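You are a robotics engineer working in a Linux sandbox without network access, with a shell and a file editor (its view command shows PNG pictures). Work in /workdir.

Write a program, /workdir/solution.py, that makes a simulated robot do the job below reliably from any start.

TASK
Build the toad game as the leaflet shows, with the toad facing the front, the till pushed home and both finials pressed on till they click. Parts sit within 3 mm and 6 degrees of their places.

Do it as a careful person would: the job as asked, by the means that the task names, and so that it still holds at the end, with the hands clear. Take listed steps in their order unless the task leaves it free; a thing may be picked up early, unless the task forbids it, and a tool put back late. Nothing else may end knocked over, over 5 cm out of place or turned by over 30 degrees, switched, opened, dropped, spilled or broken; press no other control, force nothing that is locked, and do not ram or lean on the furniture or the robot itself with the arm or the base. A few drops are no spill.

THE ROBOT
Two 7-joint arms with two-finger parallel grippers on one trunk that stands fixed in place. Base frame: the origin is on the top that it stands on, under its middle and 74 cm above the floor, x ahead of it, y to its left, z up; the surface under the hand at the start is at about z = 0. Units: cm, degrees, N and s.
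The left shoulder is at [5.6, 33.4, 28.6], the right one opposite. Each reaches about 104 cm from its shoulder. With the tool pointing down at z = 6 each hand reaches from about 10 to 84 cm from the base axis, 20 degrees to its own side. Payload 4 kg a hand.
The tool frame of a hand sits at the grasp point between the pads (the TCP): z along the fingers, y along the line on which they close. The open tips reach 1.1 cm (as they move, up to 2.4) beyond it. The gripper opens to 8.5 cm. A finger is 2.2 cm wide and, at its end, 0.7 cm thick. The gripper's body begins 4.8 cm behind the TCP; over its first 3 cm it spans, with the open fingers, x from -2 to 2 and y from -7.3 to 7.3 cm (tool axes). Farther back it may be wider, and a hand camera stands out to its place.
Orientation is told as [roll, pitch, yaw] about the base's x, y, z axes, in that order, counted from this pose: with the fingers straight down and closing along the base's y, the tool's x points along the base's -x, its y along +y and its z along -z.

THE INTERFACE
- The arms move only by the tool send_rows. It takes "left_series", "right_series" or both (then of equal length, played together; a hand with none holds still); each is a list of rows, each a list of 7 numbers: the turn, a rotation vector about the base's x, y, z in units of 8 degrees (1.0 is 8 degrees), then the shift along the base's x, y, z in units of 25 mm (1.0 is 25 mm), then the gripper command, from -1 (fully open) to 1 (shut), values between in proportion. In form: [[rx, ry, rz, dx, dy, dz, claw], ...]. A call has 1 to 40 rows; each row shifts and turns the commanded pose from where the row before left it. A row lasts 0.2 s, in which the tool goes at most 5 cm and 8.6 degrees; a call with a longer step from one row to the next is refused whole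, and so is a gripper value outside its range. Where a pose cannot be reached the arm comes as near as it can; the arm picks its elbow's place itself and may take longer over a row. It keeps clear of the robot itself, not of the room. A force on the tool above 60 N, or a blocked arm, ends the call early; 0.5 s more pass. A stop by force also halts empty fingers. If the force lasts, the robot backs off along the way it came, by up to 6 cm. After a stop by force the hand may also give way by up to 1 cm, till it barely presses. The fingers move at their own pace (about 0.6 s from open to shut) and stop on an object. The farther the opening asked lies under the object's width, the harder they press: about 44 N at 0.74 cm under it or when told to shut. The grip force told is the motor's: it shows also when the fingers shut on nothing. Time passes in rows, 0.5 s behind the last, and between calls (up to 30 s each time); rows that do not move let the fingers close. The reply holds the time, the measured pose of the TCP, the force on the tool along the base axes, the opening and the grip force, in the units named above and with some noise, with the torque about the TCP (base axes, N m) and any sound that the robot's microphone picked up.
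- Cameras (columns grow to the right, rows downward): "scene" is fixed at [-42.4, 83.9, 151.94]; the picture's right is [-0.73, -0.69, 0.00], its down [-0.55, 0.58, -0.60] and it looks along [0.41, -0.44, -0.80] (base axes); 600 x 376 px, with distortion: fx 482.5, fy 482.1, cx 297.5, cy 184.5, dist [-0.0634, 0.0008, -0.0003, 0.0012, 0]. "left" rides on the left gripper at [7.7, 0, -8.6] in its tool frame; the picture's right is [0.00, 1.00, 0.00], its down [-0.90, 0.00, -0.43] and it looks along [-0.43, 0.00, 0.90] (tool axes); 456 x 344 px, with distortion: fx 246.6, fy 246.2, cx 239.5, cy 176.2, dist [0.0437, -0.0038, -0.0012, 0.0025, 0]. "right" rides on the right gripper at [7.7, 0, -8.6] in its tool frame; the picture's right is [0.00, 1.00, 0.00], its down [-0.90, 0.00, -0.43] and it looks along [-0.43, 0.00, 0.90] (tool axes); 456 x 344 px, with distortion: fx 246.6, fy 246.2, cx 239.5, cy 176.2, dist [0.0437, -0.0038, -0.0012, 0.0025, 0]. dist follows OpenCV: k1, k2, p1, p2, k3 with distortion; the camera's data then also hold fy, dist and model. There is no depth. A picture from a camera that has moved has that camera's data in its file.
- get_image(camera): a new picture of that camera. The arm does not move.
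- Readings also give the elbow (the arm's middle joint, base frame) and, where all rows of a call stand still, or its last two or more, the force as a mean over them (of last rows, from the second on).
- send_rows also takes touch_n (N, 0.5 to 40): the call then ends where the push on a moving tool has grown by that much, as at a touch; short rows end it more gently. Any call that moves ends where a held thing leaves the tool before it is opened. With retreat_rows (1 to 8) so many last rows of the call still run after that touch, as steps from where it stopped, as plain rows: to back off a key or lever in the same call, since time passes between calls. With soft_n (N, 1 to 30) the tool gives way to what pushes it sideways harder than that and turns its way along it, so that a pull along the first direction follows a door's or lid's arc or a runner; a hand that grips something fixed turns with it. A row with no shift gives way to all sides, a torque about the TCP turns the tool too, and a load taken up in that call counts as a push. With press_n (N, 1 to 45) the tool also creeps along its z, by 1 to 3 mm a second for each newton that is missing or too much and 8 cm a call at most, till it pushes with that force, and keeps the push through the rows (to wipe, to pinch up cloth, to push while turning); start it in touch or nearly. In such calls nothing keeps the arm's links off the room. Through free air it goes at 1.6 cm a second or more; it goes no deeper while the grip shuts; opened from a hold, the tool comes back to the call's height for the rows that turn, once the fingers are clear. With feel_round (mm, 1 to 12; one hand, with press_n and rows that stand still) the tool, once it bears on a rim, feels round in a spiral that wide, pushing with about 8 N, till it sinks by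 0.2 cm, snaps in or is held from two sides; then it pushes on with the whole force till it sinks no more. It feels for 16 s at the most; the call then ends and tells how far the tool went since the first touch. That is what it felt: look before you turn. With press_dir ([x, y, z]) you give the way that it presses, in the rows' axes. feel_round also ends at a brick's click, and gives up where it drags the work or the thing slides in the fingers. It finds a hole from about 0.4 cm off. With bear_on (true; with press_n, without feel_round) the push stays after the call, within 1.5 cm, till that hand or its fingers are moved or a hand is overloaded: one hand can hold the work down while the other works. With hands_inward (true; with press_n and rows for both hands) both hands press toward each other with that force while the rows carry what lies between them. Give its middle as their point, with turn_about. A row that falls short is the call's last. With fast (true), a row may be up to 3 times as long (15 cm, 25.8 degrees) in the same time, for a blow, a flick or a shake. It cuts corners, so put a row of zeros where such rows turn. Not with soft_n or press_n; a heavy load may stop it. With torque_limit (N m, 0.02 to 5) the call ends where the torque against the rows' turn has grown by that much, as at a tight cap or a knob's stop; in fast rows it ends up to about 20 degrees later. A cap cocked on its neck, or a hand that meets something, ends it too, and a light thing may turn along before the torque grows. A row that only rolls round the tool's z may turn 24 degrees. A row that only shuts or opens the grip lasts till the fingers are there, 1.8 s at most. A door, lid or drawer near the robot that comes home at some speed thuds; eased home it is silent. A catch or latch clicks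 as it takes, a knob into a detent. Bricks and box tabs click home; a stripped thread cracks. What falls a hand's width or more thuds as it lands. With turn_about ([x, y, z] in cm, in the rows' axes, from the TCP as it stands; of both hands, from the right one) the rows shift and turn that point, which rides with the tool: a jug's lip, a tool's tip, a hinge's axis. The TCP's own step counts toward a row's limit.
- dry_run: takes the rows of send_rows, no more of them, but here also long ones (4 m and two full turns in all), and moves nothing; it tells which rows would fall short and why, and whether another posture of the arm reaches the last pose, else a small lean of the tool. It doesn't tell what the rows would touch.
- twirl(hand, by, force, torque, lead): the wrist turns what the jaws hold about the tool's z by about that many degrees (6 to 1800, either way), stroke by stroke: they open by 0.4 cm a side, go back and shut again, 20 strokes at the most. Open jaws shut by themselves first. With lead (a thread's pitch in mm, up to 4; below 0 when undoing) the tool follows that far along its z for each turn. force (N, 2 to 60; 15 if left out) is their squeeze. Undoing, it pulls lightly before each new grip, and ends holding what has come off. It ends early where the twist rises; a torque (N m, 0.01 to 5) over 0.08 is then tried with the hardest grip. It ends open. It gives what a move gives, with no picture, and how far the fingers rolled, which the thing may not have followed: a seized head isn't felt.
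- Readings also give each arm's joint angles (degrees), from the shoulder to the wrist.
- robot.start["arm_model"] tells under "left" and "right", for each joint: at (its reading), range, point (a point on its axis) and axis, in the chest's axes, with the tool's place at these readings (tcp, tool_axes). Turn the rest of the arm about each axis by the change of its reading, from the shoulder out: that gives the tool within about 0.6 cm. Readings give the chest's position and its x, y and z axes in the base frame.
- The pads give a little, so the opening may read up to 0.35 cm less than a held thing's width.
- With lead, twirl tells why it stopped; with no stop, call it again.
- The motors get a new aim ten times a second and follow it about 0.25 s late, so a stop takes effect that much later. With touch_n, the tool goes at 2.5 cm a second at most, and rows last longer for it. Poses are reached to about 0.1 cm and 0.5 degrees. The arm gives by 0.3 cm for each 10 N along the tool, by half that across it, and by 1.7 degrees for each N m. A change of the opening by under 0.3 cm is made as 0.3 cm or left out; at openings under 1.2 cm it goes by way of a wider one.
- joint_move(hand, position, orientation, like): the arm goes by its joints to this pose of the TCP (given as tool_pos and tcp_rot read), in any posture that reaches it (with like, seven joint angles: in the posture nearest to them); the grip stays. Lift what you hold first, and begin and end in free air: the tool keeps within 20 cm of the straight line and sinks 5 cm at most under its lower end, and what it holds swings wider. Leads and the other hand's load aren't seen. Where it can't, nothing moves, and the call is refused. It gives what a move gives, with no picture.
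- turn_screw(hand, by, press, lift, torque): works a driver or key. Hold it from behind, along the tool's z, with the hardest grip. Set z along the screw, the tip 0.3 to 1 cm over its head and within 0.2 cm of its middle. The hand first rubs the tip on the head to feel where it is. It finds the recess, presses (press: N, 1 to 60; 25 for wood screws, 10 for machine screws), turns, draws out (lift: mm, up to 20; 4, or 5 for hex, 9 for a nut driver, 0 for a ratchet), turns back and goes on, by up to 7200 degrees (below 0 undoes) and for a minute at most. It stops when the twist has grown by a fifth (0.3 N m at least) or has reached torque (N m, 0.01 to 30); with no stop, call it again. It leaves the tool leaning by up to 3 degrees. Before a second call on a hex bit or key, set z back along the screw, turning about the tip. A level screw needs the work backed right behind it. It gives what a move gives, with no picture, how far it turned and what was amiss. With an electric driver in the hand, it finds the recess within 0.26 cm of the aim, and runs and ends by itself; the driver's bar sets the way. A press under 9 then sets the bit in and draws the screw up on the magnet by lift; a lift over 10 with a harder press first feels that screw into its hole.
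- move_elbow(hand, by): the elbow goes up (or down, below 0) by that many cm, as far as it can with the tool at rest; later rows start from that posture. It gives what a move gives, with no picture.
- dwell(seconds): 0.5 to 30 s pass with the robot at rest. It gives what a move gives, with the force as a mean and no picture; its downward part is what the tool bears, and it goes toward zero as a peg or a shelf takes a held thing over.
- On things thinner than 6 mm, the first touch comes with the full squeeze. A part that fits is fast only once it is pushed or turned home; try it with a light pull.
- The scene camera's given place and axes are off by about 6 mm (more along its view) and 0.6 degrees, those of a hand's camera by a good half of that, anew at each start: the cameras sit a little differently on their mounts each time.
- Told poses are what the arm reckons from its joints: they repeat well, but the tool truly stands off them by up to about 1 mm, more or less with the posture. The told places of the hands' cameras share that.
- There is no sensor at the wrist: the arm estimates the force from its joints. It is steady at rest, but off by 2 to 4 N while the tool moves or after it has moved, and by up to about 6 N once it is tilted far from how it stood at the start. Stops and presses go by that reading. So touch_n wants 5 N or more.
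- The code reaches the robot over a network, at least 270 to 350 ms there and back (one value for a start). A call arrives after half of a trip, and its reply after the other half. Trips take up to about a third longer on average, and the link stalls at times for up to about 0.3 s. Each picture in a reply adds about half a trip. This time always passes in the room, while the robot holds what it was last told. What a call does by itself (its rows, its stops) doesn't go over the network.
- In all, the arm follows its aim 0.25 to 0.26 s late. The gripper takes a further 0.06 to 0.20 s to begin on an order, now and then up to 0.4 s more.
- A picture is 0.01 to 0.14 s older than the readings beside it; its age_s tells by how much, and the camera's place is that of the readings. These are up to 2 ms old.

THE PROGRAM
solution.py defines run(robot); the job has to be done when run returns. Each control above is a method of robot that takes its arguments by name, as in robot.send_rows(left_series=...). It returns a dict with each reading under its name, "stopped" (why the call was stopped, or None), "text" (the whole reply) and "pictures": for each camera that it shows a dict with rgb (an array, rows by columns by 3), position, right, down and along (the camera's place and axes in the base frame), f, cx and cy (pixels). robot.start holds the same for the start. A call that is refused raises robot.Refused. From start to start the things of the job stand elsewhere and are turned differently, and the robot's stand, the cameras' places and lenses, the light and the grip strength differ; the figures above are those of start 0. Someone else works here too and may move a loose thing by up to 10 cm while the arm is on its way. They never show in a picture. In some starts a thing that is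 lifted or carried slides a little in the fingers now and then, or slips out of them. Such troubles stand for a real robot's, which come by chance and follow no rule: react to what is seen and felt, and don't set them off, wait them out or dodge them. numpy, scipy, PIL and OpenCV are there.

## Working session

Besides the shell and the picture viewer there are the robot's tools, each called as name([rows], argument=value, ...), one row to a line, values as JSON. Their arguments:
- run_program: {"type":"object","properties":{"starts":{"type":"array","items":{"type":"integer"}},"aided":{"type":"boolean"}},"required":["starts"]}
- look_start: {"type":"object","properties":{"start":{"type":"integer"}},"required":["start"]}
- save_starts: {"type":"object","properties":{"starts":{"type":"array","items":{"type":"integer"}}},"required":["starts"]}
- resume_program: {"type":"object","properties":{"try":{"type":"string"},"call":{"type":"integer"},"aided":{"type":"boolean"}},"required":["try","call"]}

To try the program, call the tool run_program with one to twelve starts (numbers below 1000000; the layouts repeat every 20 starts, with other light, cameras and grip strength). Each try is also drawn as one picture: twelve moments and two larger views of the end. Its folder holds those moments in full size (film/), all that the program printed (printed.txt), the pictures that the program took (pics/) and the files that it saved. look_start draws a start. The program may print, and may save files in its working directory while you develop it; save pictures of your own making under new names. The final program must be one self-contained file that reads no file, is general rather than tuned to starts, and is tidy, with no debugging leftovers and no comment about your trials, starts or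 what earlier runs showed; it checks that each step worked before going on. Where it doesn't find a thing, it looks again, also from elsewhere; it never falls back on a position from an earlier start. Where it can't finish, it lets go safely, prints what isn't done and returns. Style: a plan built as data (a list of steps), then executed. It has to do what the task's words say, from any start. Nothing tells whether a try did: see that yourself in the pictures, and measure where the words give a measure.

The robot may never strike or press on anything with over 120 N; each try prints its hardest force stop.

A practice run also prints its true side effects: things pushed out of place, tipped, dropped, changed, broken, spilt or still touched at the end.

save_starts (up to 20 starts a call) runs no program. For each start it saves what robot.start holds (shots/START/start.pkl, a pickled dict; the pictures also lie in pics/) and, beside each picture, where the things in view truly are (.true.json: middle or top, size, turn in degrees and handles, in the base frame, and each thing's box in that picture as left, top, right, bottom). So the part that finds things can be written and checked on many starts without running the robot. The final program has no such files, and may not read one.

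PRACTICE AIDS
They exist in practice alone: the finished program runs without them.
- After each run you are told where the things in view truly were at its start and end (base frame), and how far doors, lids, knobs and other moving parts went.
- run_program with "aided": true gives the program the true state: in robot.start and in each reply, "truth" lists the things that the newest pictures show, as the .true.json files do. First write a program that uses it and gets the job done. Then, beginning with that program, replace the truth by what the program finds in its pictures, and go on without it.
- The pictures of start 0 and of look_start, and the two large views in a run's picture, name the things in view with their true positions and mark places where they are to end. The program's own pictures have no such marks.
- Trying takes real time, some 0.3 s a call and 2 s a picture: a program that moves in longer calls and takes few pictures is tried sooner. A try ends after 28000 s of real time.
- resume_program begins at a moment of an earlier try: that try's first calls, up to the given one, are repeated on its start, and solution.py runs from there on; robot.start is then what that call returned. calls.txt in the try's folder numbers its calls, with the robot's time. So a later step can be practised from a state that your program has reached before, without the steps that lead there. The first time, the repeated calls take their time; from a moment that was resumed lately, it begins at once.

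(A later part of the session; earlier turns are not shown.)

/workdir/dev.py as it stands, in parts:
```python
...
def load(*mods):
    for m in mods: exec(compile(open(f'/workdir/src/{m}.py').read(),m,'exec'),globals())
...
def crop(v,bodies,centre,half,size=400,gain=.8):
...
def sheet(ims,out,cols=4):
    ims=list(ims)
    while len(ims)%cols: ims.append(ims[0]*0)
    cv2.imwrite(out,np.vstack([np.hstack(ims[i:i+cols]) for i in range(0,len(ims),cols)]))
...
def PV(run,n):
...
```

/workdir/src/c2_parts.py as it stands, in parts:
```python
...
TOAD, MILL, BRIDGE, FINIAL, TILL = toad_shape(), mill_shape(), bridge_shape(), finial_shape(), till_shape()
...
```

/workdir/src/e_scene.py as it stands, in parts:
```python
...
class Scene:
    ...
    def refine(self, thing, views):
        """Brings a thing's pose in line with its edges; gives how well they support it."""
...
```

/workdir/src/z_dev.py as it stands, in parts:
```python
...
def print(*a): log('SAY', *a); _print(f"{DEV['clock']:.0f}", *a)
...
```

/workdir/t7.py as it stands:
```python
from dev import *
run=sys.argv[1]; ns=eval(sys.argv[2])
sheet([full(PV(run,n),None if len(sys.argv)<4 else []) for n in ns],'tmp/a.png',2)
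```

View /workdir/runs/012_start0/film.png

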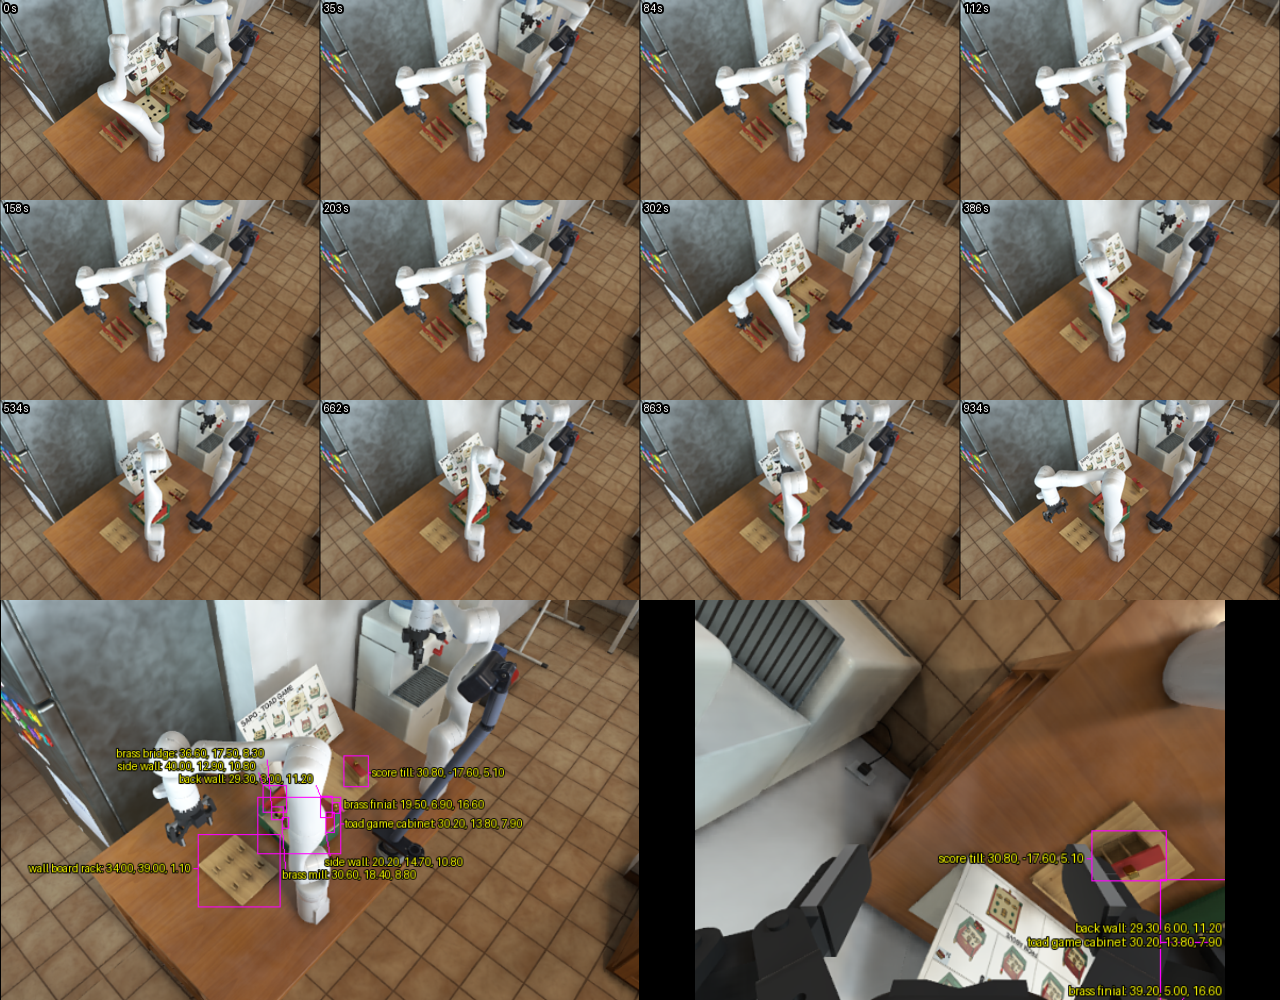

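```bash
cd /workdir; grep -n "install" runs/012_start0/log.txt; awk '/======== right finial/{f=1} f' runs/012_start0/log.txt | cut -c1-200 | head -90
```

```text
80:110#48 r deliver<install 4 [29.82 11.69 13.05] e [0.05 0.05 0.02] 0.0 F [1 -0 -1] g 5.25 
81:112#49 r deliver<install 4 [29.84 11.71 24.03] e [0.00 0.01 -0.03] 0.1 F [1 0 -0] g 5.25 
83:113#51 LOOK 15 r deliver<install 
85:113#51    install ======== toad True (2.0s)
124:163#81 r deliver<install 4 [30.45 18.52 13.00] e [0.03 0.06 -0.03] 0.1 F [1 1 -0] g 7.03 
125:164#82 r deliver<install 4 [30.46 18.51 24.04] e [0.00 0.04 -0.04] 0.1 F [1 -0 -0] g 7.03 
127:166#84 LOOK 20 r deliver<install 
129:166#84    install ======== mill True (3.0s)
168:229#114 r deliver<install 4 [36.43 17.63 14.12] e [0.03 0.06 -0.06] 0.1 F [2 -0 -2] g 3.0 
169:230#115 r deliver<install 3 [36.42 17.63 24.03] e [0.02 0.03 -0.03] 0.1 F [0 -1 -1] g 3.0 
171:232#117 LOOK 25 r deliver<install 
173:232#117    install ======== left bridge True (3.0s)
209:282#144 r deliver<install 4 [24.39 18.75 14.13] e [0.02 -0.05 -0.04] 0.1 F [1 0 -1] g 3.04 
210:284#145 r deliver<install 3 [24.40 18.76 24.04] e [0.00 -0.04 -0.04] 0.1 F [2 0 0] g 3.0 
212:286#147 LOOK 30 r deliver<install 
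214:286#147    install ======== right bridge True (1.6s)
258:355#178 l deliver<install 4 [25.53 6.48 15.36] e [0.18 0.01 -0.03] 0.0 F [-0 2 0] g 2.39 
259:356#179 l deliver<install 3 [25.45 6.55 24.07] e [0.17 -0.06 -0.07] 0.1 F [-0 0 0] g 2.39 
261:358#181 LOOK 37 l deliver<install 
263:358#181    install ======== back wall True (4.6s)
316:428#217 l deliver<install 4 [39.88 11.22 16.60] e [0.05 -0.16 0.17] 0.7 F [0 1 -1] g 2.35 
317:429#218 l deliver<install 3 [39.87 11.19 24.00] e [0.01 0.03 0.00] 0.0 F [1 0 -1] g 2.35 
319:431#220 LOOK 46 l deliver<install 
321:431#220    install ======== left side wall True (6.5s)
376:500#258 l deliver<install 4 [20.13 12.98 14.90] e [-0.01 0.09 -0.04] 0.1 F [-1 1 -1] g 2.35 
377:501#259 l deliver<install 3 [20.06 13.03 24.06] e [0.07 -0.00 -0.06] 0.2 F [0 1 -2] g 2.35 
379:503#261 LOOK 55 l deliver<install 
382:503#261    install ======== right side wall True (5.7s)
430:568#300 l deliver<install 4 [39.42 5.17 23.32] e [-0.11 -0.10 0.29] 0.1 F [1 0 -0] g 0.0 
431:570#301 l deliver<install 1 [39.32 5.03 23.58] e [-0.01 0.04 0.03] 0.2 F [1 1 -0] g 0.0 
432:570#302 l deliver<install 1 [39.30 5.05 24.01] e [0.02 0.00 -0.01] 0.2 F [0 1 -0] g 0.0 
434:573#304 LOOK 60 l deliver<install 
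438:573#304    install ======== left finial True (4.1s)
484:636#341 r deliver<install 4 [19.40 6.86 23.69] e [0.02 0.01 -0.02] 0.0 F [1 -0 -2] g 0.0 
485:637#342 r deliver<install 1 [19.38 6.84 23.97] e [0.03 0.02 0.03] 0.0 F [-0 -0 -2] g 0.0 
487:638#344 LOOK 65 r deliver<install 
489:638#344    install ======== right finial True (1.9s)
657:928#473    install ======== till False (34.1s)
638#344    install ======== right finial True (1.9s)
651#346 r transit<park 50 [32.97 -50.11 35.99] e [0.03 0.11 0.01] 0.1 F [0 2 0] g 8.48 q [-12 0 21 96 -0 83 -102] 
656#347 l transit<pick_up 19 [26.11 -7.62 19.90] e [0.13 0.13 0.10] 0.5 F [-0 1 -0] g 8.48 q [55 26 -12 94 6 60 22] 
658#348 l transit<pick_up 3 [26.22 -7.56 11.99] e [0.02 0.07 0.11] 0.3 F [-0 2 3] g 8.48 q [56 33 -12 100 8 48 20] 
658#349 LOOK 66 l pick_up<fetch 
658#349    measure till refine<confirm [0.25 0.15 0.51] sup 0.54
660#350 l set_fingers<pick_up 1 [26.22 -7.59 12.04] e [0.01 0.06 0.00] 0.3 F [-0 1 2] g 3.23 
662#351 l close_in<pick_up 4 [26.50 -7.31 6.74] e [-0.04 -0.04 0.02] 0.4 F [1 1 2] g 3.23 
663#352 l close_in<pick_up 2 [26.42 -7.36 6.77] e [0.04 0.01 -0.01] 0.3 F [1 0 2] g 3.23 
664#353 l close_in<pick_up 2 [26.45 -7.31 6.82] e [0.01 -0.04 -0.06] 0.3 F [1 -1 1] g 3.23 
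665#354 l close_in<pick_up 2 [26.44 -7.31 6.71] e [0.02 -0.04 0.05] 0.3 F [0 0 1] g 3.23 
667#355 l feel<pick_up 6 [26.47 -7.33 4.05] e [-0.01 -0.02 0.05] 0.2 F [1 -0 2] g 3.23 
669#356 l set_fingers<pick_up 1 [26.47 -7.33 4.08] e [-0.01 -0.01 -0.01] 0.3 F [1 -0 2] g 1.6 
670#357 l pick_up<fetch 4 [26.44 -7.33 6.56] e [0.03 -0.00 0.02] 0.2 F [0 0 -2] g 1.6 
672#358 l pick_up<fetch 4 [26.43 -7.31 11.61] e [0.02 -0.02 -0.04] 0.2 F [0 0 -1] g 1.6 
672#359 LOOK 67 l pick_up<fetch true-est [0.07 0.07 0.03] tilt 0/0.1 yaw 180.0/179.3
672#359    held till moved [0.04 0.00 0.14] [-0.0 -0.6 -0.0] sup 0.52 true-est [0.07 0.03 -0.11] tilt 0/0.4 yaw 180.0/179.3 (0.9s)
677#360 l transit<slide_in 16 [28.70 9.57 21.93] e [3.06 21.75 0.07] 2.5 F [1 -1 1] g 0.0 q [36 9 -11 114 1 56 46]  heard: thud stopped in row 10 (left hand): the held thing left the tool; the command
677#360 SAY till: the till slipped out of the fingers
680#361 l transit<view 13 [28.44 5.52 28.58] e [0.03 -0.02 -0.08] 0.3 F [0 2 -1] g 8.48 q [48 8 -4 102 1 70 -52] 
680#362 LOOK 68 l view<explore 
684#363 l transit<view 13 [28.45 5.54 28.57] e [0.02 -0.04 -0.07] 0.3 F [0 -0 1] g 8.48 q [39 9 -14 101 2 70 37] 
684#364 LOOK 69 l view<explore 
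684#364    find_parts till[28.3 0.4 1.5]/0 
684#364    measure till refine<explore [-0.13 -0.18 -0.84] sup 0.39
688#365 l transit<pick_up 5 [28.40 -1.47 11.72] e [0.01 -0.01 0.02] 0.1 F [-2 -1 0] g 8.48 q [55 37 -9 95 12 63 13] 
688#366 LOOK 70 l pick_up<fetch 
688#366    measure till refine<confirm [-0.11 0.09 -2.30] sup 0.47
690#367 l set_fingers<pick_up 1 [28.39 -1.45 11.78] e [0.02 -0.03 -0.05] 0.1 F [-2 -0 0] g 5.27 
692#368 l close_in<pick_up 4 [28.24 -1.37 5.87] e [-0.00 -0.03 0.01] 0.2 F [-0 1 1] g 5.27 
694#369 l feel<pick_up 5 [28.19 -1.34 3.73] e [0.05 -0.06 0.01] 0.2 F [-1 0 2] g 5.27 
696#370 l set_fingers<pick_up 1 [28.22 -1.36 3.78] e [-0.01 -0.01 -0.04] 0.1 F [-1 0 5] g 3.53 
697#371 l pick_up<fetch 4 [28.25 -1.37 6.17] e [-0.03 0.01 0.09] 0.0 F [0 1 -0] g 3.53 
699#372 l pick_up<fetch 4 [28.27 -1.39 11.21] e [-0.04 0.02 0.00] 0.1 F [-1 -0 -2] g 3.53 
699#373 LOOK 71 l pick_up<fetch true-est [0.02 0.12 -0.39] tilt 9/0.1 yaw -174.0/-174.9
699#373    held till moved [0.00 0.00 0.00] [-0.0 -0.0 0.0] sup 0.14 true-est [0.02 0.12 -0.39] tilt 9/0.1 yaw -174.0/-174.9 (1.1s)
699#373 SAY till: the till has shifted in the fingers
708#374 l transit<set_down 29 [39.04 61.80 24.01] e [-0.04 -0.07 -0.01] 0.3 F [1 -1 -0] g 3.49 q [-21 33 46 84 -29 87 -20] 
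710#375 l transit<set_down 5 [39.00 61.78 7.90] e [0.00 -0.05 -0.02] 0.2 F [0 -1 -0] g 3.49 q [-24 46 40 96 -39 66 -10] 
713#376 l feel<set_down 13 [39.07 61.67 4.01] e [-0.07 0.06 -0.93] 0.1 F [0 -0 0] g 3.49 TOUCH
715#377 l feel<set_down 3 [39.06 61.74 4.00] e [-0.06 -0.01 -0.92] 0.1 F [0 0 1] g 3.49 TOUCH
716#378 l set_fingers<release 1 [39.06 61.74 4.00] e [0.00 0.00 0.00] 0.0 F [0 0 1] g 5.27 
718#379 l set_down<set_aside 5 [39.04 61.68 10.96] e [0.02 0.06 0.04] 0.1 F [1 0 -1] g 5.27 
722#380 l transit<view 13 [38.99 59.98 25.02] e [0.07 0.03 -0.02] 0.1 F [-1 0 -0] g 8.48 q [-19 20 28 95 -10 68 50] 
722#381 LOOK 72 l view<explore 
726#382 l transit<view 13 [38.96 60.02 25.02] e [0.10 -0.01 -0.02] 0.4 F [0 -0 0] g 8.48 q [-33 19 9 94 -3 67 132] 
726#383 LOOK 73 l view<explore 
726#383    find_parts till[38.9 60.3 1.5]/0 
726#383    measure till refine<explore [0.10 0.07 0.08] sup 0.69
728#384 l transit<pick_up 4 [39.07 56.30 11.21] e [-0.02 0.05 0.09] 0.4 F [-1 2 2] g 8.48 q [-29 28 8 111 -6 42 130] 
728#385 LOOK 74 l pick_up<fetch 
728#385    measure till refine<confirm [0.01 -0.03 -0.30] sup 0.52
730#386 l set_fingers<pick_up 1 [39.08 56.30 11.29] e [-0.02 0.03 -0.04] 0.4 F [-0 2 1] g 3.15 
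732#387 l close_in<pick_up 4 [39.01 56.36 5.90] e [0.04 -0.04 0.06] 0.2 F [0 0 1] g 3.15 
734#388 l feel<pick_up 6 [39.05 56.37 3.32] e [-0.00 -0.05 -0.02] 0.3 F [1 0 1] g 3.15 
736#389 l set_fingers<pick_up 1 [39.05 56.37 3.33] e [-0.00 -0.02 -0.02] 0.2 F [1 0 1] g 1.6 
737#390 l pick_up<fetch 4 [39.06 56.32 5.86] e [-0.01 0.04 -0.04] 0.2 F [1 -0 -2] g 1.6 
739#391 l pick_up<fetch 4 [39.04 56.32 10.82] e [0.01 0.02 0.02] 0.2 F [0 0 -2] g 1.6 
739#392 LOOK 75 l pick_up<fetch true-est [-0.03 0.04 -0.01] tilt 0/0.2 yaw 0.0/-0.1
739#392    held till moved [-0.16 -0.00 0.07] [0.0 0.4 -0.1] sup 0.48 true-est [0.20 0.03 -0.07] tilt 0/0.6 yaw 0.0/-0.0 (1.0s)
747#393 l transit<slide_in 29 [31.81 31.36 21.97] e [-0.04 0.01 0.03] 0.1 F [1 1 0] g 1.6 q [10 -0 7 125 -1 56 -87] 
748#394 l transit<slide_in 1 [31.78 31.39 19.03] e [-0.01 -0.02 0.04] 0.2 F [0 -1 2] g 1.6 q [10 3 7 128 -1 49 -86] 
748#395 LOOK 76 l sight<slide_in true-est [0.01 -0.06 -0.02] tilt 1/0.2 yaw 174.0/174.4
748#395    measure cabinet track_cabinet<sight [0.21 0.12 -0.00] sup 0.85
748#395    held till moved [-0.01 0.01 0.03] [0.1 -3.0 -0.1] sup 0.45 true-est [0.06 -0.06 -0.01] tilt 1/3.3 yaw 174.0/174.4 (1.4s)
752#396 l slide_in<deliver 4 [31.98 31.40 7.27] e [-0.02 -0.01 0.03] 0.3 F [-0 -0 1] g 1.6 
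754#397 l feel<slide_in 5 [31.97 31.36 5.26] e [-0.01 0.03 0.04] 0.2 F [0 -0 2] g 1.6 
754#398 LOOK 77 l sight<slide_in true-est [-0.05 -0.08 -0.14] tilt 3/0.2 yaw 174.0/174.5
754#398    measure cabinet track_cabinet<sight [0.00 0.00 0.00] sup 0.00
754#398 SAY till: the cabinet isn't where it was
759#399 l transit<view 18 [30.25 13.74 38.06] e [-0.02 0.05 -0.06] 0.2 F [1 0 -0] g 1.6 q [33 -0 -5 93 0 87 -128] 
759#400 LOOK 78 l view<find_cabinet true-est [-0.02 -0.14 0.04] tilt 0/2.5 yaw 180.0/179.9
763#401 l transit<view 13 [30.24 13.77 37.99] e [-0.01 0.02 0.01] 0.4 F [-0 0 -0] g 1.6 q [33 -1 -5 94 -0 87 -38] 
763#402 LOOK 79 l view<find_cabinet true-est [-0.02 0.05 -0.03] tilt 0/2.6 yaw 90.0/90.2
763#402    find_furnishing cabinet False 
768#403 l transit<view 13 [32.12 4.97 37.94] e [-0.12 0.03 0.06] 0.4 F [0 1 -0] g 1.6 q [42 10 -6 82 1 88 -138] 
768#404 LOOK 80 l view<find_cabinet true-est [-0.06 -0.11 -0.10] tilt 0/2.2 yaw 180.0/179.9
772#405 l transit<view 13 [32.07 4.97 37.95] e [-0.07 0.03 0.05] 0.2 F [0 -0 -0] g 1.6 q [34 10 -16 82 3 88 -50] 
772#406 LOOK 81 l view<find_cabinet true-est [-0.05 0.06 -0.08] tilt 0/2.4 yaw 90.0/90.2
772#406    find_furnishing cabinet False 
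777#407 l transit<view 13 [32.08 -12.13 37.95] e [-0.08 0.13 0.05] 0.3 F [-1 1 0] g 1.6 q [60 30 0 53 0 97 -150] 
777#408 LOOK 82 l view<find_cabinet true-est [0.04 -0.08 -0.09] tilt 0/2.3 yaw 180.0/-179.9
781#409 l transit<view 13 [32.11 -12.07 37.99] e [-0.11 0.07 0.01] 0.2 F [-0 0 0] g 1.6 q [52 31 -17 53 9 97 -66] 
781#410 LOOK 83 l view<find_cabinet true-est [0.01 0.11 -0.13] tilt 0/2.5 yaw 90.0/90.3
781#410    find_furnishing cabinet False (2.4s)
788#411 l transit<view 13 [32.06 23.96 37.94] e [-0.06 0.04 0.06] 0.2 F [-1 -0 0] g 1.6 q [25 -6 5 98 1 87 -110] 
788#412 LOOK 84 l view<find_cabinet true-est [-0.04 -0.06 -0.08] tilt 0/2.5 yaw -180.0/-180.0
792#413 l transit<view 13 [32.11 23.92 37.92] e [-0.11 0.08 0.08] 0.6 F [-1 -0 0] g 1.6 q [30 -6 10 98 0 87 -20] 
792#414 LOOK 85 l view<find_cabinet true-est [0.01 0.08 0.19] tilt 4/2.5 yaw 90.0/90.4
792#414    find_furnishing cabinet False (1.5s)
```

```bash
cd /workdir && sed -n 56,85p runs/012_start0/log.txt | cut -c1-190; python t7.py 012_start0 "[15,65,76,77,78,79]"; python - <<'EOF'
import pickle,glob
for n in (15,20,25,30,37,46,55,60,65,76,78):
    d=pickle.load(open(f'/workdir/runs/012_start0/v{n:03d}.pkl','rb'))
    print(n,[(t['centre'],t['tilt'],t['yaw']) for t in d['truth'] if 'brass toad' in t['name']])
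EOF
```

```text
84#32 r set_fingers<pick_up 1 [35.66 -7.50 3.90] e [-0.02 -0.01 -0.01] 0.5 F [1 -0 1] g 3.59 
86#33 r pick_up<fetch 4 [35.70 -7.46 6.37] e [-0.05 -0.04 0.03] 0.6 F [1 -0 -3] g 3.59 
87#34 r pick_up<fetch 4 [35.62 -7.56 11.37] e [0.06 0.08 0.01] 0.5 F [1 -1 -4] g 3.59 
87#35 LOOK 12 r pick_up<fetch true-est [0.11 -0.05 -0.05] tilt 0/0.4 yaw 39.0/39.1
87#35    held toad moved [-0.34 0.05 0.57] [-0.0 -0.4 0.3] sup 0.41 true-est [0.38 -0.11 -0.65] tilt 0/0.7 yaw 39.0/38.7 (0.1s)
94#36 r transit<set_in 24 [29.85 11.68 23.96] e [-0.07 -0.07 0.04] 0.4 F [1 -1 -2] g 3.59 q [60 30 -2 79 1 71 23] 
95#37 r transit<set_in 1 [29.77 11.70 22.16] e [0.01 -0.09 0.01] 0.2 F [0 -0 -2] g 3.59 q [60 31 -2 81 1 68 22] 
95#38 LOOK 13 r sight<set_in true-est [0.33 0.07 -0.63] tilt 1/0.2 yaw 175.0/174.9
95#38    measure cabinet track_cabinet<sight [0.04 0.12 0.00] sup 0.96
95#38    held toad moved [-0.02 -0.00 0.06] [-0.1 -0.2 -0.0] sup 0.37 true-est [0.40 0.11 -0.68] tilt 1/0.5 yaw 175.0/174.8 (0.2s)
98#39 r set_in<deliver 3 [29.42 11.45 11.87] e [0.02 -0.02 0.06] 0.4 F [1 -0 -1] g 3.59 
100#40 r feel<set_in 6 [29.44 11.47 10.12] e [0.00 -0.04 -0.29] 0.6 F [-0 -1 5] g 3.59 
100#40    short_by -0.01 -0.03 0.01 
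101#41 r set_in<deliver 1 [29.42 11.44 10.20] e [0.02 0.03 0.27] 0.1 F [0 0 -2] g 3.59 
102#42 r set_in<deliver 1 [29.42 11.43 10.51] e [0.02 0.04 -0.04] 0.1 F [0 1 -3] g 3.59 
102#43 LOOK 14 r sight<set_in true-est [0.43 0.12 -0.64] tilt 0/0.4 yaw 175.0/174.9
102#43    measure cabinet track_cabinet<sight [-0.04 0.02 0.03] sup 0.96
102#43    held toad moved [0.09 -0.05 -0.15] [-0.0 -0.5 -0.5] sup 0.43 true-est [0.34 0.17 -0.44] tilt 0/1.0 yaw 175.0/175.3 (0.1s)
104#44 r close_in<set_in 1 [29.78 11.66 10.95] e [0.05 0.01 -0.02] 0.1 F [0 -1 -3] g 3.59 
106#45 r feel<set_in 4 [29.85 11.72 10.06] e [-0.02 -0.05 -0.48] 0.1 F [1 -0 -2] g 3.59 TOUCH
107#46 r feel<set_in 2 [29.86 11.74 10.06] e [-0.03 -0.07 -0.48] 0.1 F [1 -0 -2] g 3.59 TOUCH
107#46    short_by 0.08 0.08 0.09 
107#46    short_by 0.08 0.08 0.09 
109#47 r set_fingers<release 1 [29.87 11.75 10.08] e [-0.01 -0.01 -0.02] 0.0 F [1 -1 0] g 5.25 
110#48 r deliver<install 4 [29.82 11.69 13.05] e [0.05 0.05 0.02] 0.0 F [1 -0 -1] g 5.25 
112#49 r deliver<install 4 [29.84 11.71 24.03] e [0.00 0.01 -0.03] 0.1 F [1 0 -0] g 5.25 
113#50 r set_fingers<deliver 1 [29.84 11.72 23.99] e [0.00 -0.01 0.03] 0.0 F [1 0 0] g 8.53 
113#51 LOOK 15 r deliver<install 
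113#51    measure cabinet track_cabinet<inspect [0.03 -0.05 -0.02] sup 0.98
113#51    install ======== toad True (2.0s)
15 [([29.9, 11.4, 9.4], 11, 174.0)]
20 [([29.9, 11.4, 9.4], 11, 174.0)]
25 [([29.9, 11.4, 9.4], 11, 174.0)]
30 [([29.9, 11.4, 9.4], 11, 174.0)]
37 [([29.9, 11.4, 9.4], 11, 174.0)]
46 [([29.9, 11.3, 9.4], 11, 174.0)]
55 [([29.9, 11.3, 9.4], 11, 174.0)]
60 [([29.9, 11.3, 9.4], 11, 174.0)]
65 [([29.9, 11.3, 9.4], 11, 174.0)]
76 [([29.9, 11.3, 9.4], 11, 174.0)]
78 [([29.9, 11.3, 9.4], 11, 174.0)]
```

View /workdir/tmp/a.png

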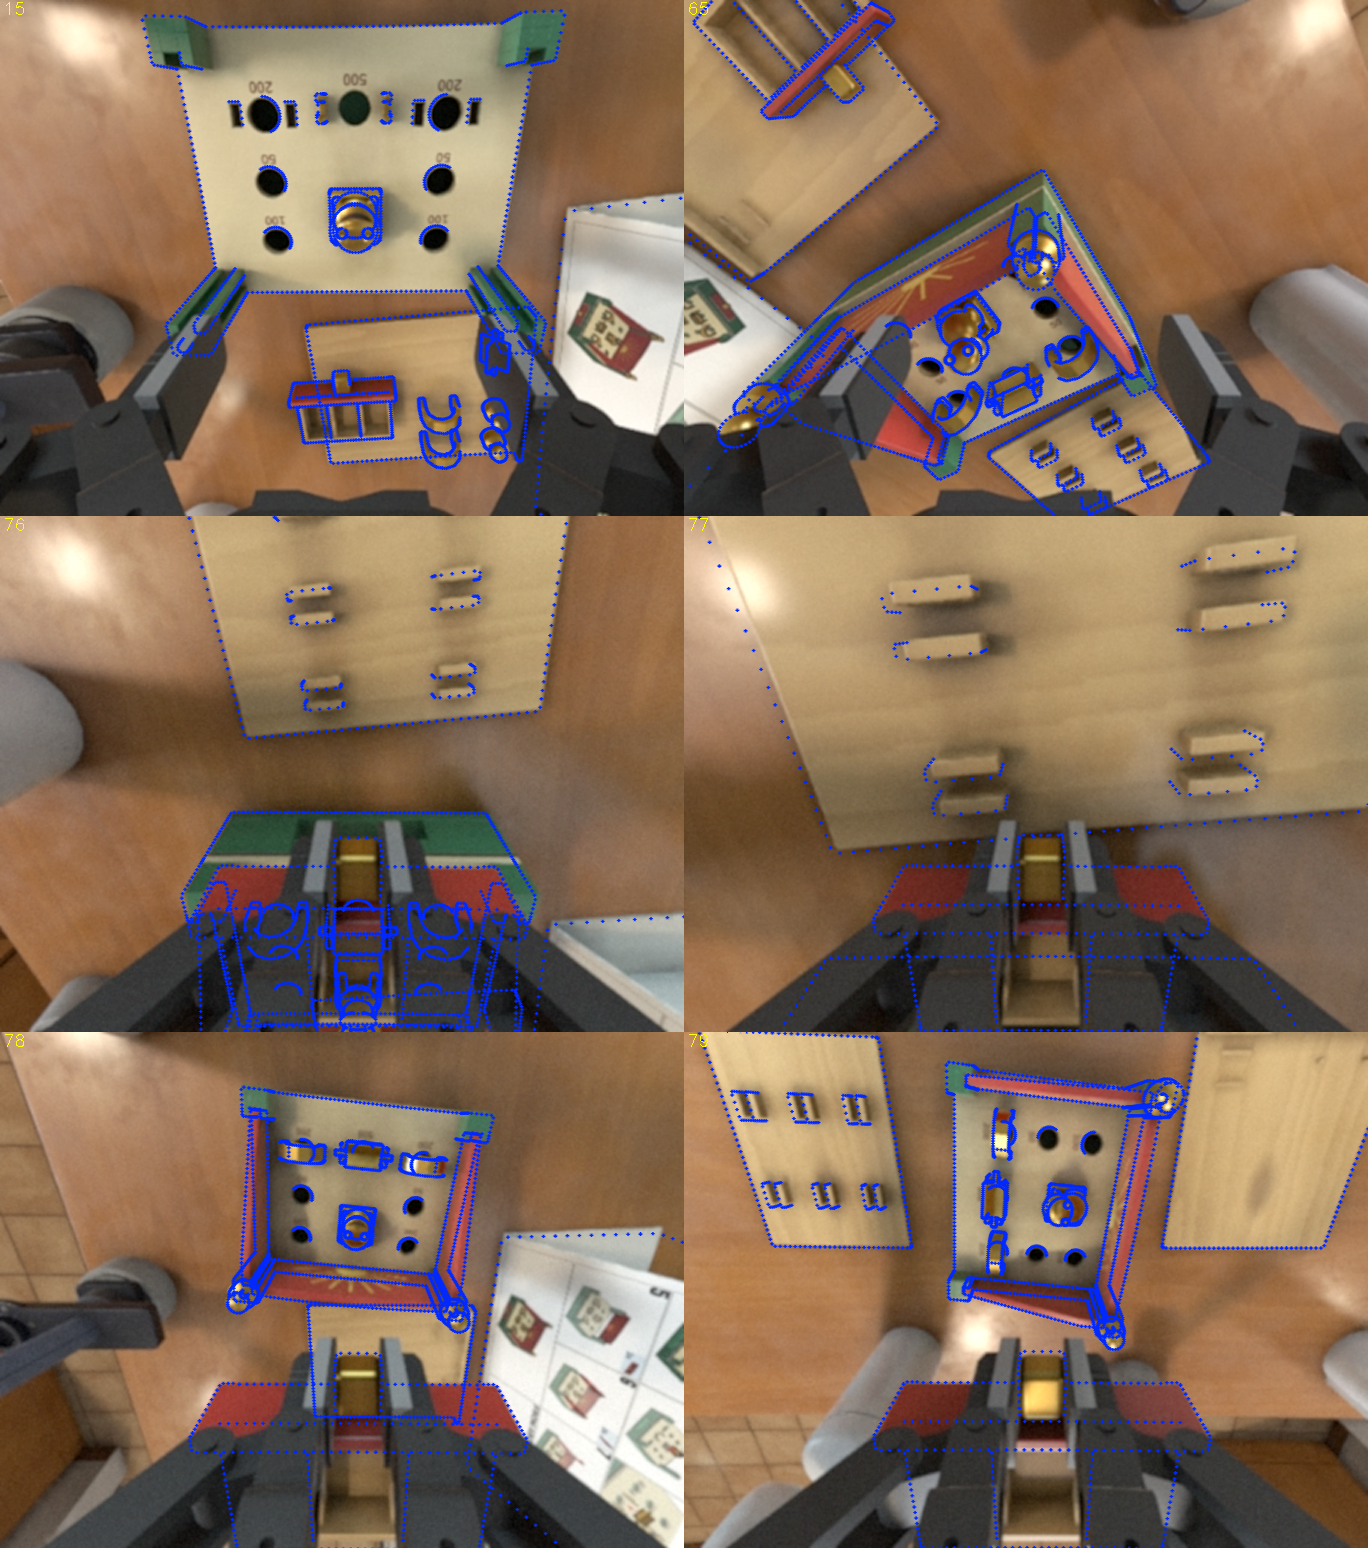

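```bash
cd /workdir && for r in 011_start0 011_start1 012_start0 012_start1 012_start4; do echo $r; grep -B1 "held \(toad\|mill\|bridge\|finial\)" runs/$r/log.txt | grep -A1 "pick_up<fetch true" | grep -v "^--" | sed 's/.*true-est \(\[[^]]*\]\) tilt \([^ ]*\) yaw \([^ ]*\)$/   before \1 \2 \3/; s/.*held//' | paste - - | cut -c1-170; done; python - <<'EOF'
from dev import *
a=PV('012_start0',65); b=PV('012_start0',78); c=PV('012_start4',9); 
ims=[cv2.resize(v.rgb[...,::-1],None,fx=1.4,fy=1.4,interpolation=cv2.INTER_CUBIC) for v in (a,b)]
sheet(ims,'tmp/a.png',2)
EOF
```

```text
011_start0
   before [0.20 -0.12 -0.03] 0/0.2 39.0/38.9	 toad moved [0.09 -0.05 0.10] [-0.1 0.2 0.2] sup 0.41 true-est [0.25 -0.17 -0.22] tilt 0/0.2 yaw 39.0/38.8 (0.1s)
   before [-0.13 0.05 -0.01] 45/0.2 -90.0/-90.7	 mill moved [-0.03 -0.08 0.07] [0.2 0.0 -0.7] sup 0.79 true-est [-0.09 0.08 -0.10] tilt 45/0.4 yaw -90.0/-89.9 (0.0s)
   before [-0.15 0.09 0.02] 1/0.2 1.0/0.7	 bridge moved [-0.12 -0.07 0.13] [-0.7 -0.1 1.2] sup 0.93 true-est [0.02 0.16 -0.15] tilt 1/0.6 yaw 1.0/-0.5 (0.0s)
   before [-0.05 0.07 -0.03] 1/0.3 0.0/0.0	 bridge moved [-0.01 -0.07 0.07] [-0.7 -0.0 1.3] sup 0.90 true-est [0.02 0.15 -0.18] tilt 1/0.9 yaw 0.0/-1.3 (0.0s)
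011_start1
   before [-0.08 -0.07 -0.02] 0/0.2 -86.0/-86.4	 toad moved [-0.03 0.11 -0.02] [-0.3 0.2 -0.2] sup 0.46 true-est [-0.08 -0.03 -0.04] tilt 0/0.2 yaw -86.0/-86.2 (0.1s)
   before [0.17 -0.05 0.02] 45/0.1 -86.0/-86.2	 mill moved [0.02 0.13 0.00] [0.1 0.1 -0.9] sup 0.76 true-est [0.17 -0.16 -0.05] tilt 45/0.3 yaw -86.0/-85.2 (0.0s)
   before [0.26 -0.01 -0.09] 1/0.2 4.0/4.2	 bridge moved [0.04 0.13 0.04] [0.5 -0.0 -0.9] sup 0.83 true-est [0.26 -0.15 -0.08] tilt 1/0.6 yaw 4.0/5.1 (0.0s)
   before [0.20 -0.01 -0.03] 0/0.4 4.0/4.4	 bridge moved [-0.06 0.14 0.07] [0.3 -0.0 -0.6] sup 0.91 true-est [0.30 -0.15 -0.13] tilt 0/0.2 yaw 4.0/5.0 (0.0s)
012_start0
   before [0.11 -0.05 -0.05] 0/0.4 39.0/39.1	 toad moved [-0.34 0.05 0.57] [-0.0 -0.4 0.3] sup 0.41 true-est [0.38 -0.11 -0.65] tilt 0/0.7 yaw 39.0/38.7 (0.1s)
   before [-0.13 -0.01 -0.00] 45/0.2 -90.0/89.8	 mill moved [-0.11 -0.01 0.11] [0.0 0.1 -0.8] sup 0.80 true-est [-0.05 0.05 -0.15] tilt 45/0.1 yaw -90.0/90.6 (0.1s)
   before [-0.19 0.05 -0.01] 1/0.1 0.0/0.1	 bridge moved [-0.12 -0.01 0.20] [-0.1 -0.1 1.3] sup 0.93 true-est [-0.05 0.13 -0.24] tilt 1/0.2 yaw 0.0/-1.3 (0.0s)
   before [-0.13 0.05 0.02] 1/0.2 0.0/0.2	 bridge moved [-0.12 -0.01 0.22] [-0.1 -0.1 1.3] sup 0.91 true-est [-0.07 0.09 -0.21] tilt 1/0.2 yaw 0.0/-1.2 (0.1s)
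   before [0.06 -0.09 0.08] 0/0.1 -90.0/-49.3	 finial moved [0.02 -0.00 -0.00] [0.0 0.1 -0.0] sup 0.33 true-est [0.07 -0.11 0.03] tilt 0/0.4 yaw -90.0/-49.3 (0.1s)
   before [-0.23 -0.01 0.00] 0/0.2 -90.0/84.0	 finial moved [-0.04 0.01 -0.02] [-0.0 0.1 -0.0] sup 0.45 true-est [-0.21 0.03 -0.01] tilt 0/0.2 yaw -90.0/83.9 (0.0s)
012_start1
   before [-0.22 -0.00 -0.01] 0/0.2 -86.0/-86.0	 toad moved [-0.01 -0.01 0.11] [-0.0 0.1 -0.4] sup 0.46 true-est [-0.17 0.00 -0.10] tilt 0/0.2 yaw -86.0/-85.7 (0.1s)
   before [0.11 -0.05 -0.01] 45/0.1 -86.0/93.8	 mill moved [-0.04 -0.03 0.10] [0.0 0.0 -0.9] sup 0.85 true-est [0.12 -0.01 -0.11] tilt 45/0.0 yaw -86.0/94.6 (0.1s)
   before [0.14 -0.06 0.05] 0/0.4 3.0/-176.6	 bridge moved [-0.09 -0.01 0.29] [0.0 -0.0 0.3] sup 0.91 true-est [0.19 -0.10 -0.23] tilt 0/0.5 yaw 3.0/-176.9 (0.1s)
   before [-0.06 0.06 -0.05] 2/0.3 4.0/4.0	 bridge moved [-0.01 -0.00 0.06] [-0.1 -0.0 1.5] sup 0.82 true-est [-0.06 0.11 -0.08] tilt 2/0.3 yaw 4.0/2.5 (0.1s)
012_start4
   before [0.01 -0.02 0.02] 0/0.1 -89.0/-88.7	 toad moved [-0.08 -0.00 0.12] [0.0 -0.0 -0.1] sup 0.39 true-est [0.11 -0.01 -0.11] tilt 0/0.1 yaw -89.0/-88.8 (0.1s)
   before [-0.11 0.00 -0.04] 45/0.3 -89.0/91.2	 mill moved [-0.04 -0.01 0.08] [0.0 0.0 -0.1] sup 0.90 true-est [-0.05 -0.01 -0.11] tilt 45/0.3 yaw -89.0/91.3 (0.1s)
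   before [-0.01 0.01 0.00] 1/0.4 1.0/1.2	 bridge moved [-0.04 -0.02 0.13] [-0.1 -0.0 1.0] sup 0.94 true-est [0.02 0.03 -0.15] tilt 1/0.6 yaw 1.0/0.1 (0.0s)
   before [0.03 -0.01 0.08] 0/0.3 1.0/1.7	 bridge moved [-0.11 -0.03 0.01] [0.0 -0.0 0.4] sup 0.96 true-est [0.06 0.02 0.04] tilt 0/0.4 yaw 1.0/1.2 (0.0s)
   before [-0.11 -0.01 0.07] 0/0.1 -89.0/66.6	 finial moved [0.02 -0.01 -0.07] [0.0 0.0 -0.0] sup 0.51 true-est [-0.17 0.03 0.08] tilt 0/0.1 yaw -89.0/66.6 (0.0s)
   before [0.01 0.09 0.03] 0/0.3 -89.0/99.8	 finial moved [-0.16 -0.01 0.24] [-0.0 -0.1 0.0] sup 0.34 true-est [0.13 0.06 -0.21] tilt 0/0.4 yaw -89.0/99.6 (0.1s)
   before [0.22 0.13 -0.06] 0/0.4 -55.0/36.3	 finial moved [0.00 0.00 0.00] [0.0 0.0 0.0] sup 0.23 true-est [0.22 0.13 -0.06] tilt 0/0.4 yaw -55.0/36.3 (0.1s)
   before [0.28 0.08 0.00] 0/0.3 -47.0/-157.2	 finial moved [0.24 -0.01 0.23] [-0.0 0.1 0.0] sup 0.28 true-est [0.02 0.11 -0.24] tilt 0/0.3 yaw -47.0/-157.3 (0.1s)
```

View /workdir/tmp/a.png

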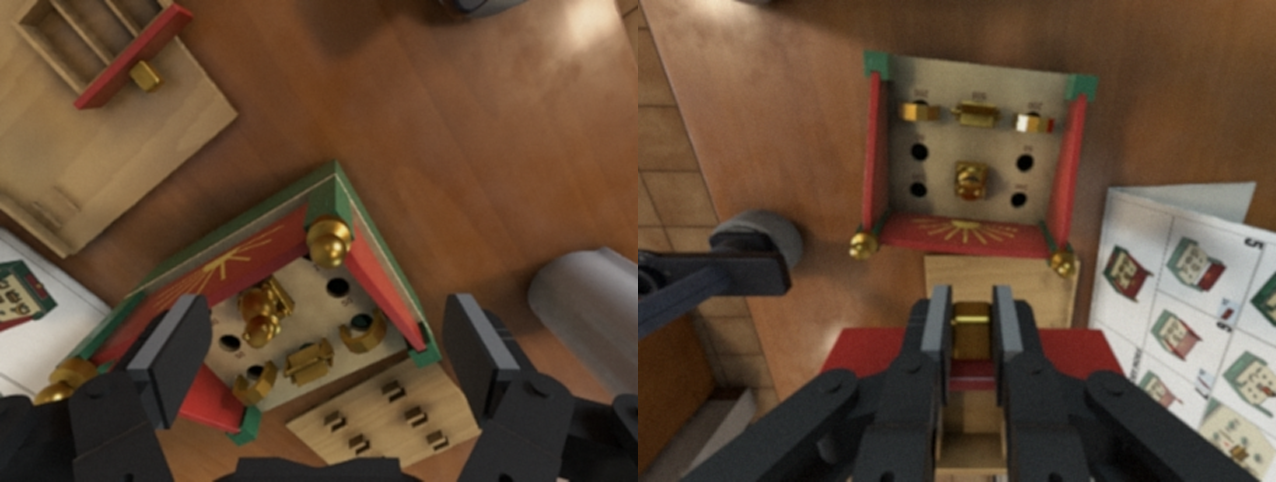

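```bash
cd /workdir && cat > t22.py <<'EOF'
from dev import *
ims=[]
for run,n in eval(sys.argv[1]):
    v=PV(run,n); t=[t for t in v.scene.loose if t.kind.name=='till'][0]
    if not v.d['held']: v.scene.refine(t,[v])
    ims.append(crop(v,[(TILL,t.pose)] if len(sys.argv)>2 else [],t.middle,7,450,.6))
sheet(ims,'tmp/a.png',3)
EOF
python t22.py "[('012_start0',n) for n in (66,70,74,75,77,79)]"
```

```text
(no output)
```

View /workdir/tmp/a.png

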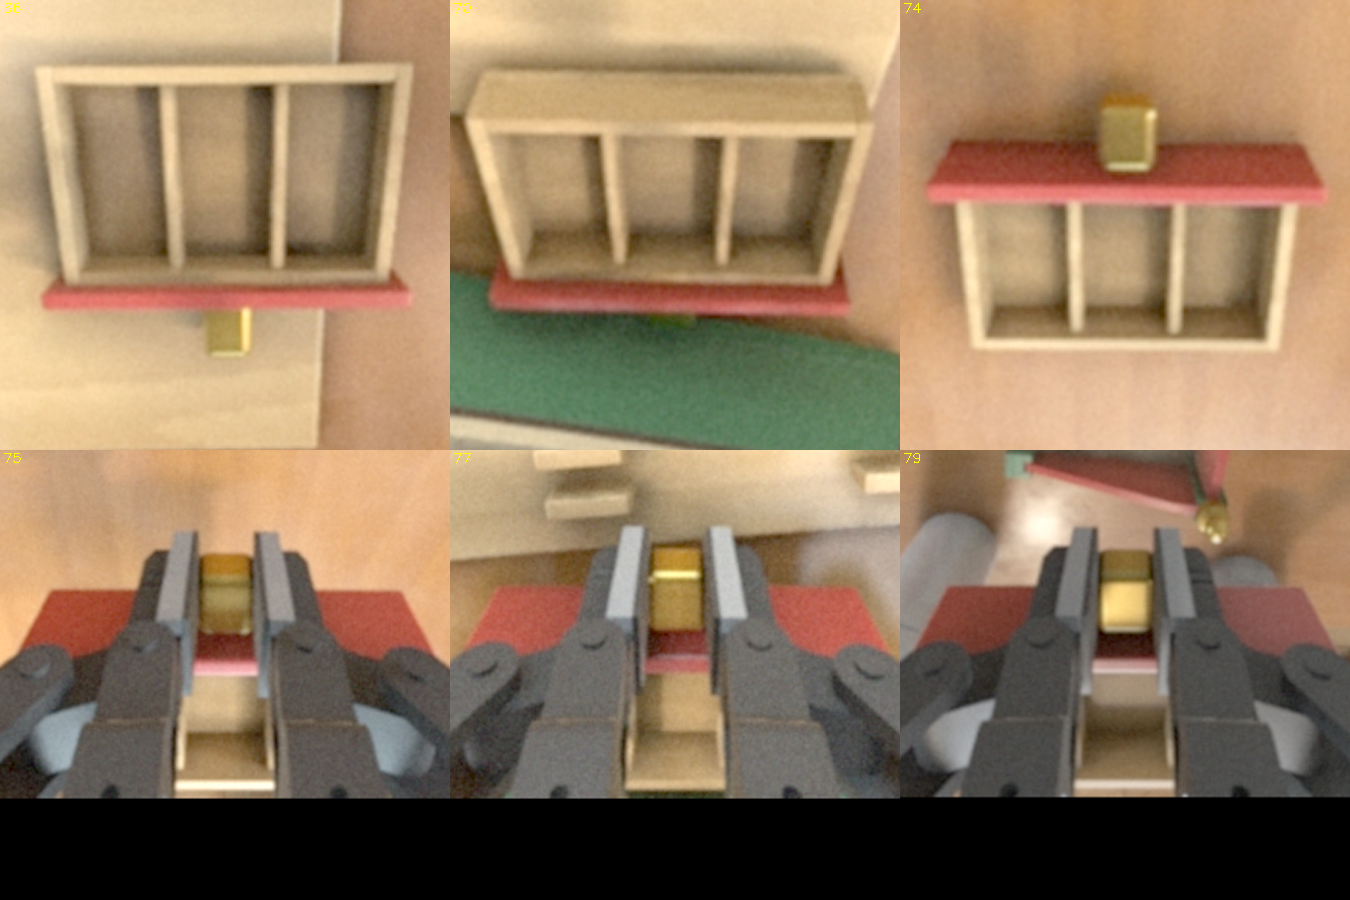

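```bash
cd /workdir && awk '/======== left side wall/{f=1} /won.t enter/{f=0} f' runs/012_start4/log.txt | grep -v "close_in\|measure" | cut -c1-175 | tail -62 | head -48
```

```text
436#229    install ======== left side wall True (6.4s)
441#230 l transit<pick_up 14 [35.95 28.94 19.98] e [-0.01 0.01 0.02] 0.1 F [-1 0 1] g 8.5 q [10 7 3 121 -0 52 -8] 
442#231 l transit<pick_up 2 [35.96 28.95 13.63] e [-0.02 -0.00 0.02] 0.1 F [2 1 2] g 8.5 q [10 15 3 127 -1 38 -7] 
442#232 LOOK 47 l pick_up<fetch 
444#233 l set_fingers<pick_up 1 [35.97 28.95 13.65] e [-0.02 -0.00 -0.01] 0.2 F [2 0 1] g 2.46 
450#236 l feel<pick_up 12 [35.79 28.98 5.62] e [0.04 -0.02 0.03] 0.2 F [-0 1 2] g 2.46 
452#237 l set_fingers<pick_up 1 [35.81 28.99 5.64] e [0.00 -0.02 -0.01] 0.1 F [0 1 2] g 0.82 
453#238 l pick_up<fetch 4 [35.82 28.97 8.15] e [-0.01 0.01 -0.01] 0.2 F [-0 -0 0] g 0.82 
455#239 l pick_up<fetch 4 [35.83 28.98 13.20] e [-0.01 -0.01 -0.06] 0.2 F [2 0 -1] g 0.82 
455#240 LOOK 48 l pick_up<fetch true-est [-0.06 0.05 -0.04] tilt 0/0.1 yaw 1.0/1.0
455#240    held side wall moved [-0.02 0.01 0.18] [-0.0 0.4 0.0] sup 0.46 true-est [-0.07 0.03 -0.22] tilt 0/0.6 yaw 1.0/1.0 (0.6s)
461#241 l transit<slide_down 19 [19.55 4.02 24.05] e [-0.12 0.04 -0.05] 0.3 F [0 4 -1] g 0.82 q [40 8 -28 112 4 61 28] 
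462#242 l transit<slide_down 1 [19.44 4.06 23.47] e [-0.01 0.00 0.04] 0.2 F [2 4 0] g 0.82 q [40 8 -28 113 5 60 28] 
462#243 LOOK 49 l sight<slide_down true-est [0.06 0.07 -0.24] tilt 1/0.1 yaw -98.0/-97.8
462#243    held side wall moved [0.03 0.01 -0.01] [-0.1 -0.6 -0.1] sup 0.94 true-est [0.04 0.12 -0.23] tilt 1/0.5 yaw -98.0/-97.7 (0.6s)
466#244 l feel<thread 5 [19.49 4.12 20.94] e [-0.05 0.01 0.07] 0.5 F [1 0 0] g 0.82 
466#245 LOOK 50 l sight<thread true-est [0.09 0.11 -0.16] tilt 0/0.3 yaw -98.0/-97.6
466#245    held side wall moved [0.00 -0.00 -0.02] [-0.0 -0.1 0.0] sup 0.93 true-est [0.08 0.15 -0.10] tilt 0/0.3 yaw -98.0/-97.6 (0.9s)
473#250 l feel<thread 2 [19.49 4.13 19.71] e [-0.04 0.01 -0.07] 0.4 F [2 3 1] g 0.82 
479#251 l thread<<genexpr> 25 [19.49 4.15 19.67] e [-0.04 -0.01 -0.03] 0.4 F [1 4 2] g 0.82 
480#252 l feel<thread 2 [19.49 4.17 19.59] e [-0.04 -0.03 -0.70] 0.3 F [0 1 1] g 0.82 TOUCH
482#253 l feel<thread 2 [19.45 4.17 19.56] e [-0.00 -0.03 -0.67] 0.3 F [1 0 1] g 0.82 TOUCH
482#254 LOOK 51 l sight<thread true-est [0.03 0.08 -0.12] tilt 1/0.3 yaw -98.0/-97.8
482#254    held side wall moved [-0.05 -0.00 0.01] [0.0 1.1 -0.0] sup 0.92 true-est [0.06 0.10 -0.12] tilt 1/1.0 yaw -98.0/-97.7 (0.6s)
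482#254    short_by 7.59 7.46 7.68 
484#255 l thread<<genexpr> 3 [19.43 4.14 21.10] e [0.02 0.03 -0.00] 0.1 F [1 -0 0] g 0.82 
485#256 l feel<thread 1 [19.34 4.02 20.95] e [0.07 0.04 0.01] 0.2 F [1 1 1] g 0.82 
485#257 LOOK 52 l sight<thread true-est [0.04 0.08 -0.12] tilt 0/0.2 yaw -98.0/-97.8
485#257    held side wall moved [0.01 0.00 0.07] [0.0 0.3 -0.0] sup 0.92 true-est [0.06 0.10 -0.21] tilt 0/0.5 yaw -98.0/-97.7 (0.7s)
489#259 l feel<thread 2 [19.45 4.09 19.62] e [-0.04 -0.02 0.05] 0.3 F [1 1 0] g 0.82 
496#260 l thread<<genexpr> 25 [19.37 4.04 19.74] e [0.04 0.03 -0.07] 0.3 F [1 1 1] g 0.82 
497#261 l feel<thread 2 [19.39 4.10 19.59] e [0.02 -0.03 -0.67] 0.2 F [3 3 1] g 0.82 TOUCH
498#262 l feel<thread 2 [19.34 4.07 19.62] e [0.07 0.00 -0.70] 0.2 F [2 3 1] g 0.82 TOUCH
498#263 LOOK 53 l sight<thread true-est [0.10 0.08 -0.20] tilt 1/0.1 yaw -98.0/-98.0
498#263    held side wall moved [-0.01 0.00 -0.05] [0.0 0.5 -0.0] sup 0.94 true-est [0.08 0.13 -0.16] tilt 1/0.7 yaw -98.0/-98.0 (0.9s)
498#263    short_by 7.66 7.57 7.72 
501#264 l thread<<genexpr> 3 [19.31 3.93 21.06] e [0.03 0.14 -0.01] 0.1 F [1 0 0] g 0.82 
502#265 l feel<thread 1 [19.46 3.98 20.97] e [-0.04 0.03 -0.02] 0.2 F [1 2 -0] g 0.82 
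502#266 LOOK 54 l sight<thread true-est [0.13 0.09 -0.09] tilt 0/0.2 yaw -98.0/-98.0
502#266    held side wall moved [0.00 0.00 0.03] [0.0 0.1 -0.0] sup 0.97 true-est [0.11 0.15 -0.14] tilt 0/0.2 yaw -98.0/-97.9 (0.6s)
506#268 l feel<thread 2 [19.41 4.06 19.63] e [0.01 -0.05 0.00] 0.2 F [-1 2 -0] g 0.82 
512#269 l thread<<genexpr> 25 [19.50 4.03 19.61] e [-0.08 -0.02 0.02] 0.2 F [0 3 2] g 0.82 
513#270 l feel<thread 2 [19.49 4.03 19.61] e [-0.07 -0.02 -0.73] 0.2 F [0 2 2] g 0.82 TOUCH
513#271 LOOK 55 l sight<thread true-est [0.08 0.12 -0.18] tilt 0/0.2 yaw -98.0/-97.9
513#271    held side wall moved [-0.01 -0.00 -0.00] [0.0 0.1 0.0] sup 0.93 true-est [0.10 0.14 -0.20] tilt 0/0.4 yaw -98.0/-97.9 (0.7s)
513#271    short_by 7.63 7.59 7.66 
516#272 l thread<<genexpr> 3 [19.42 3.97 21.05] e [0.07 0.06 -0.03] 0.0 F [-0 0 -2] g 0.82 
517#273 l feel<thread 1 [19.34 4.02 20.98] e [0.06 -0.01 -0.01] 0.3 F [-0 0 -1] g 0.82 
```

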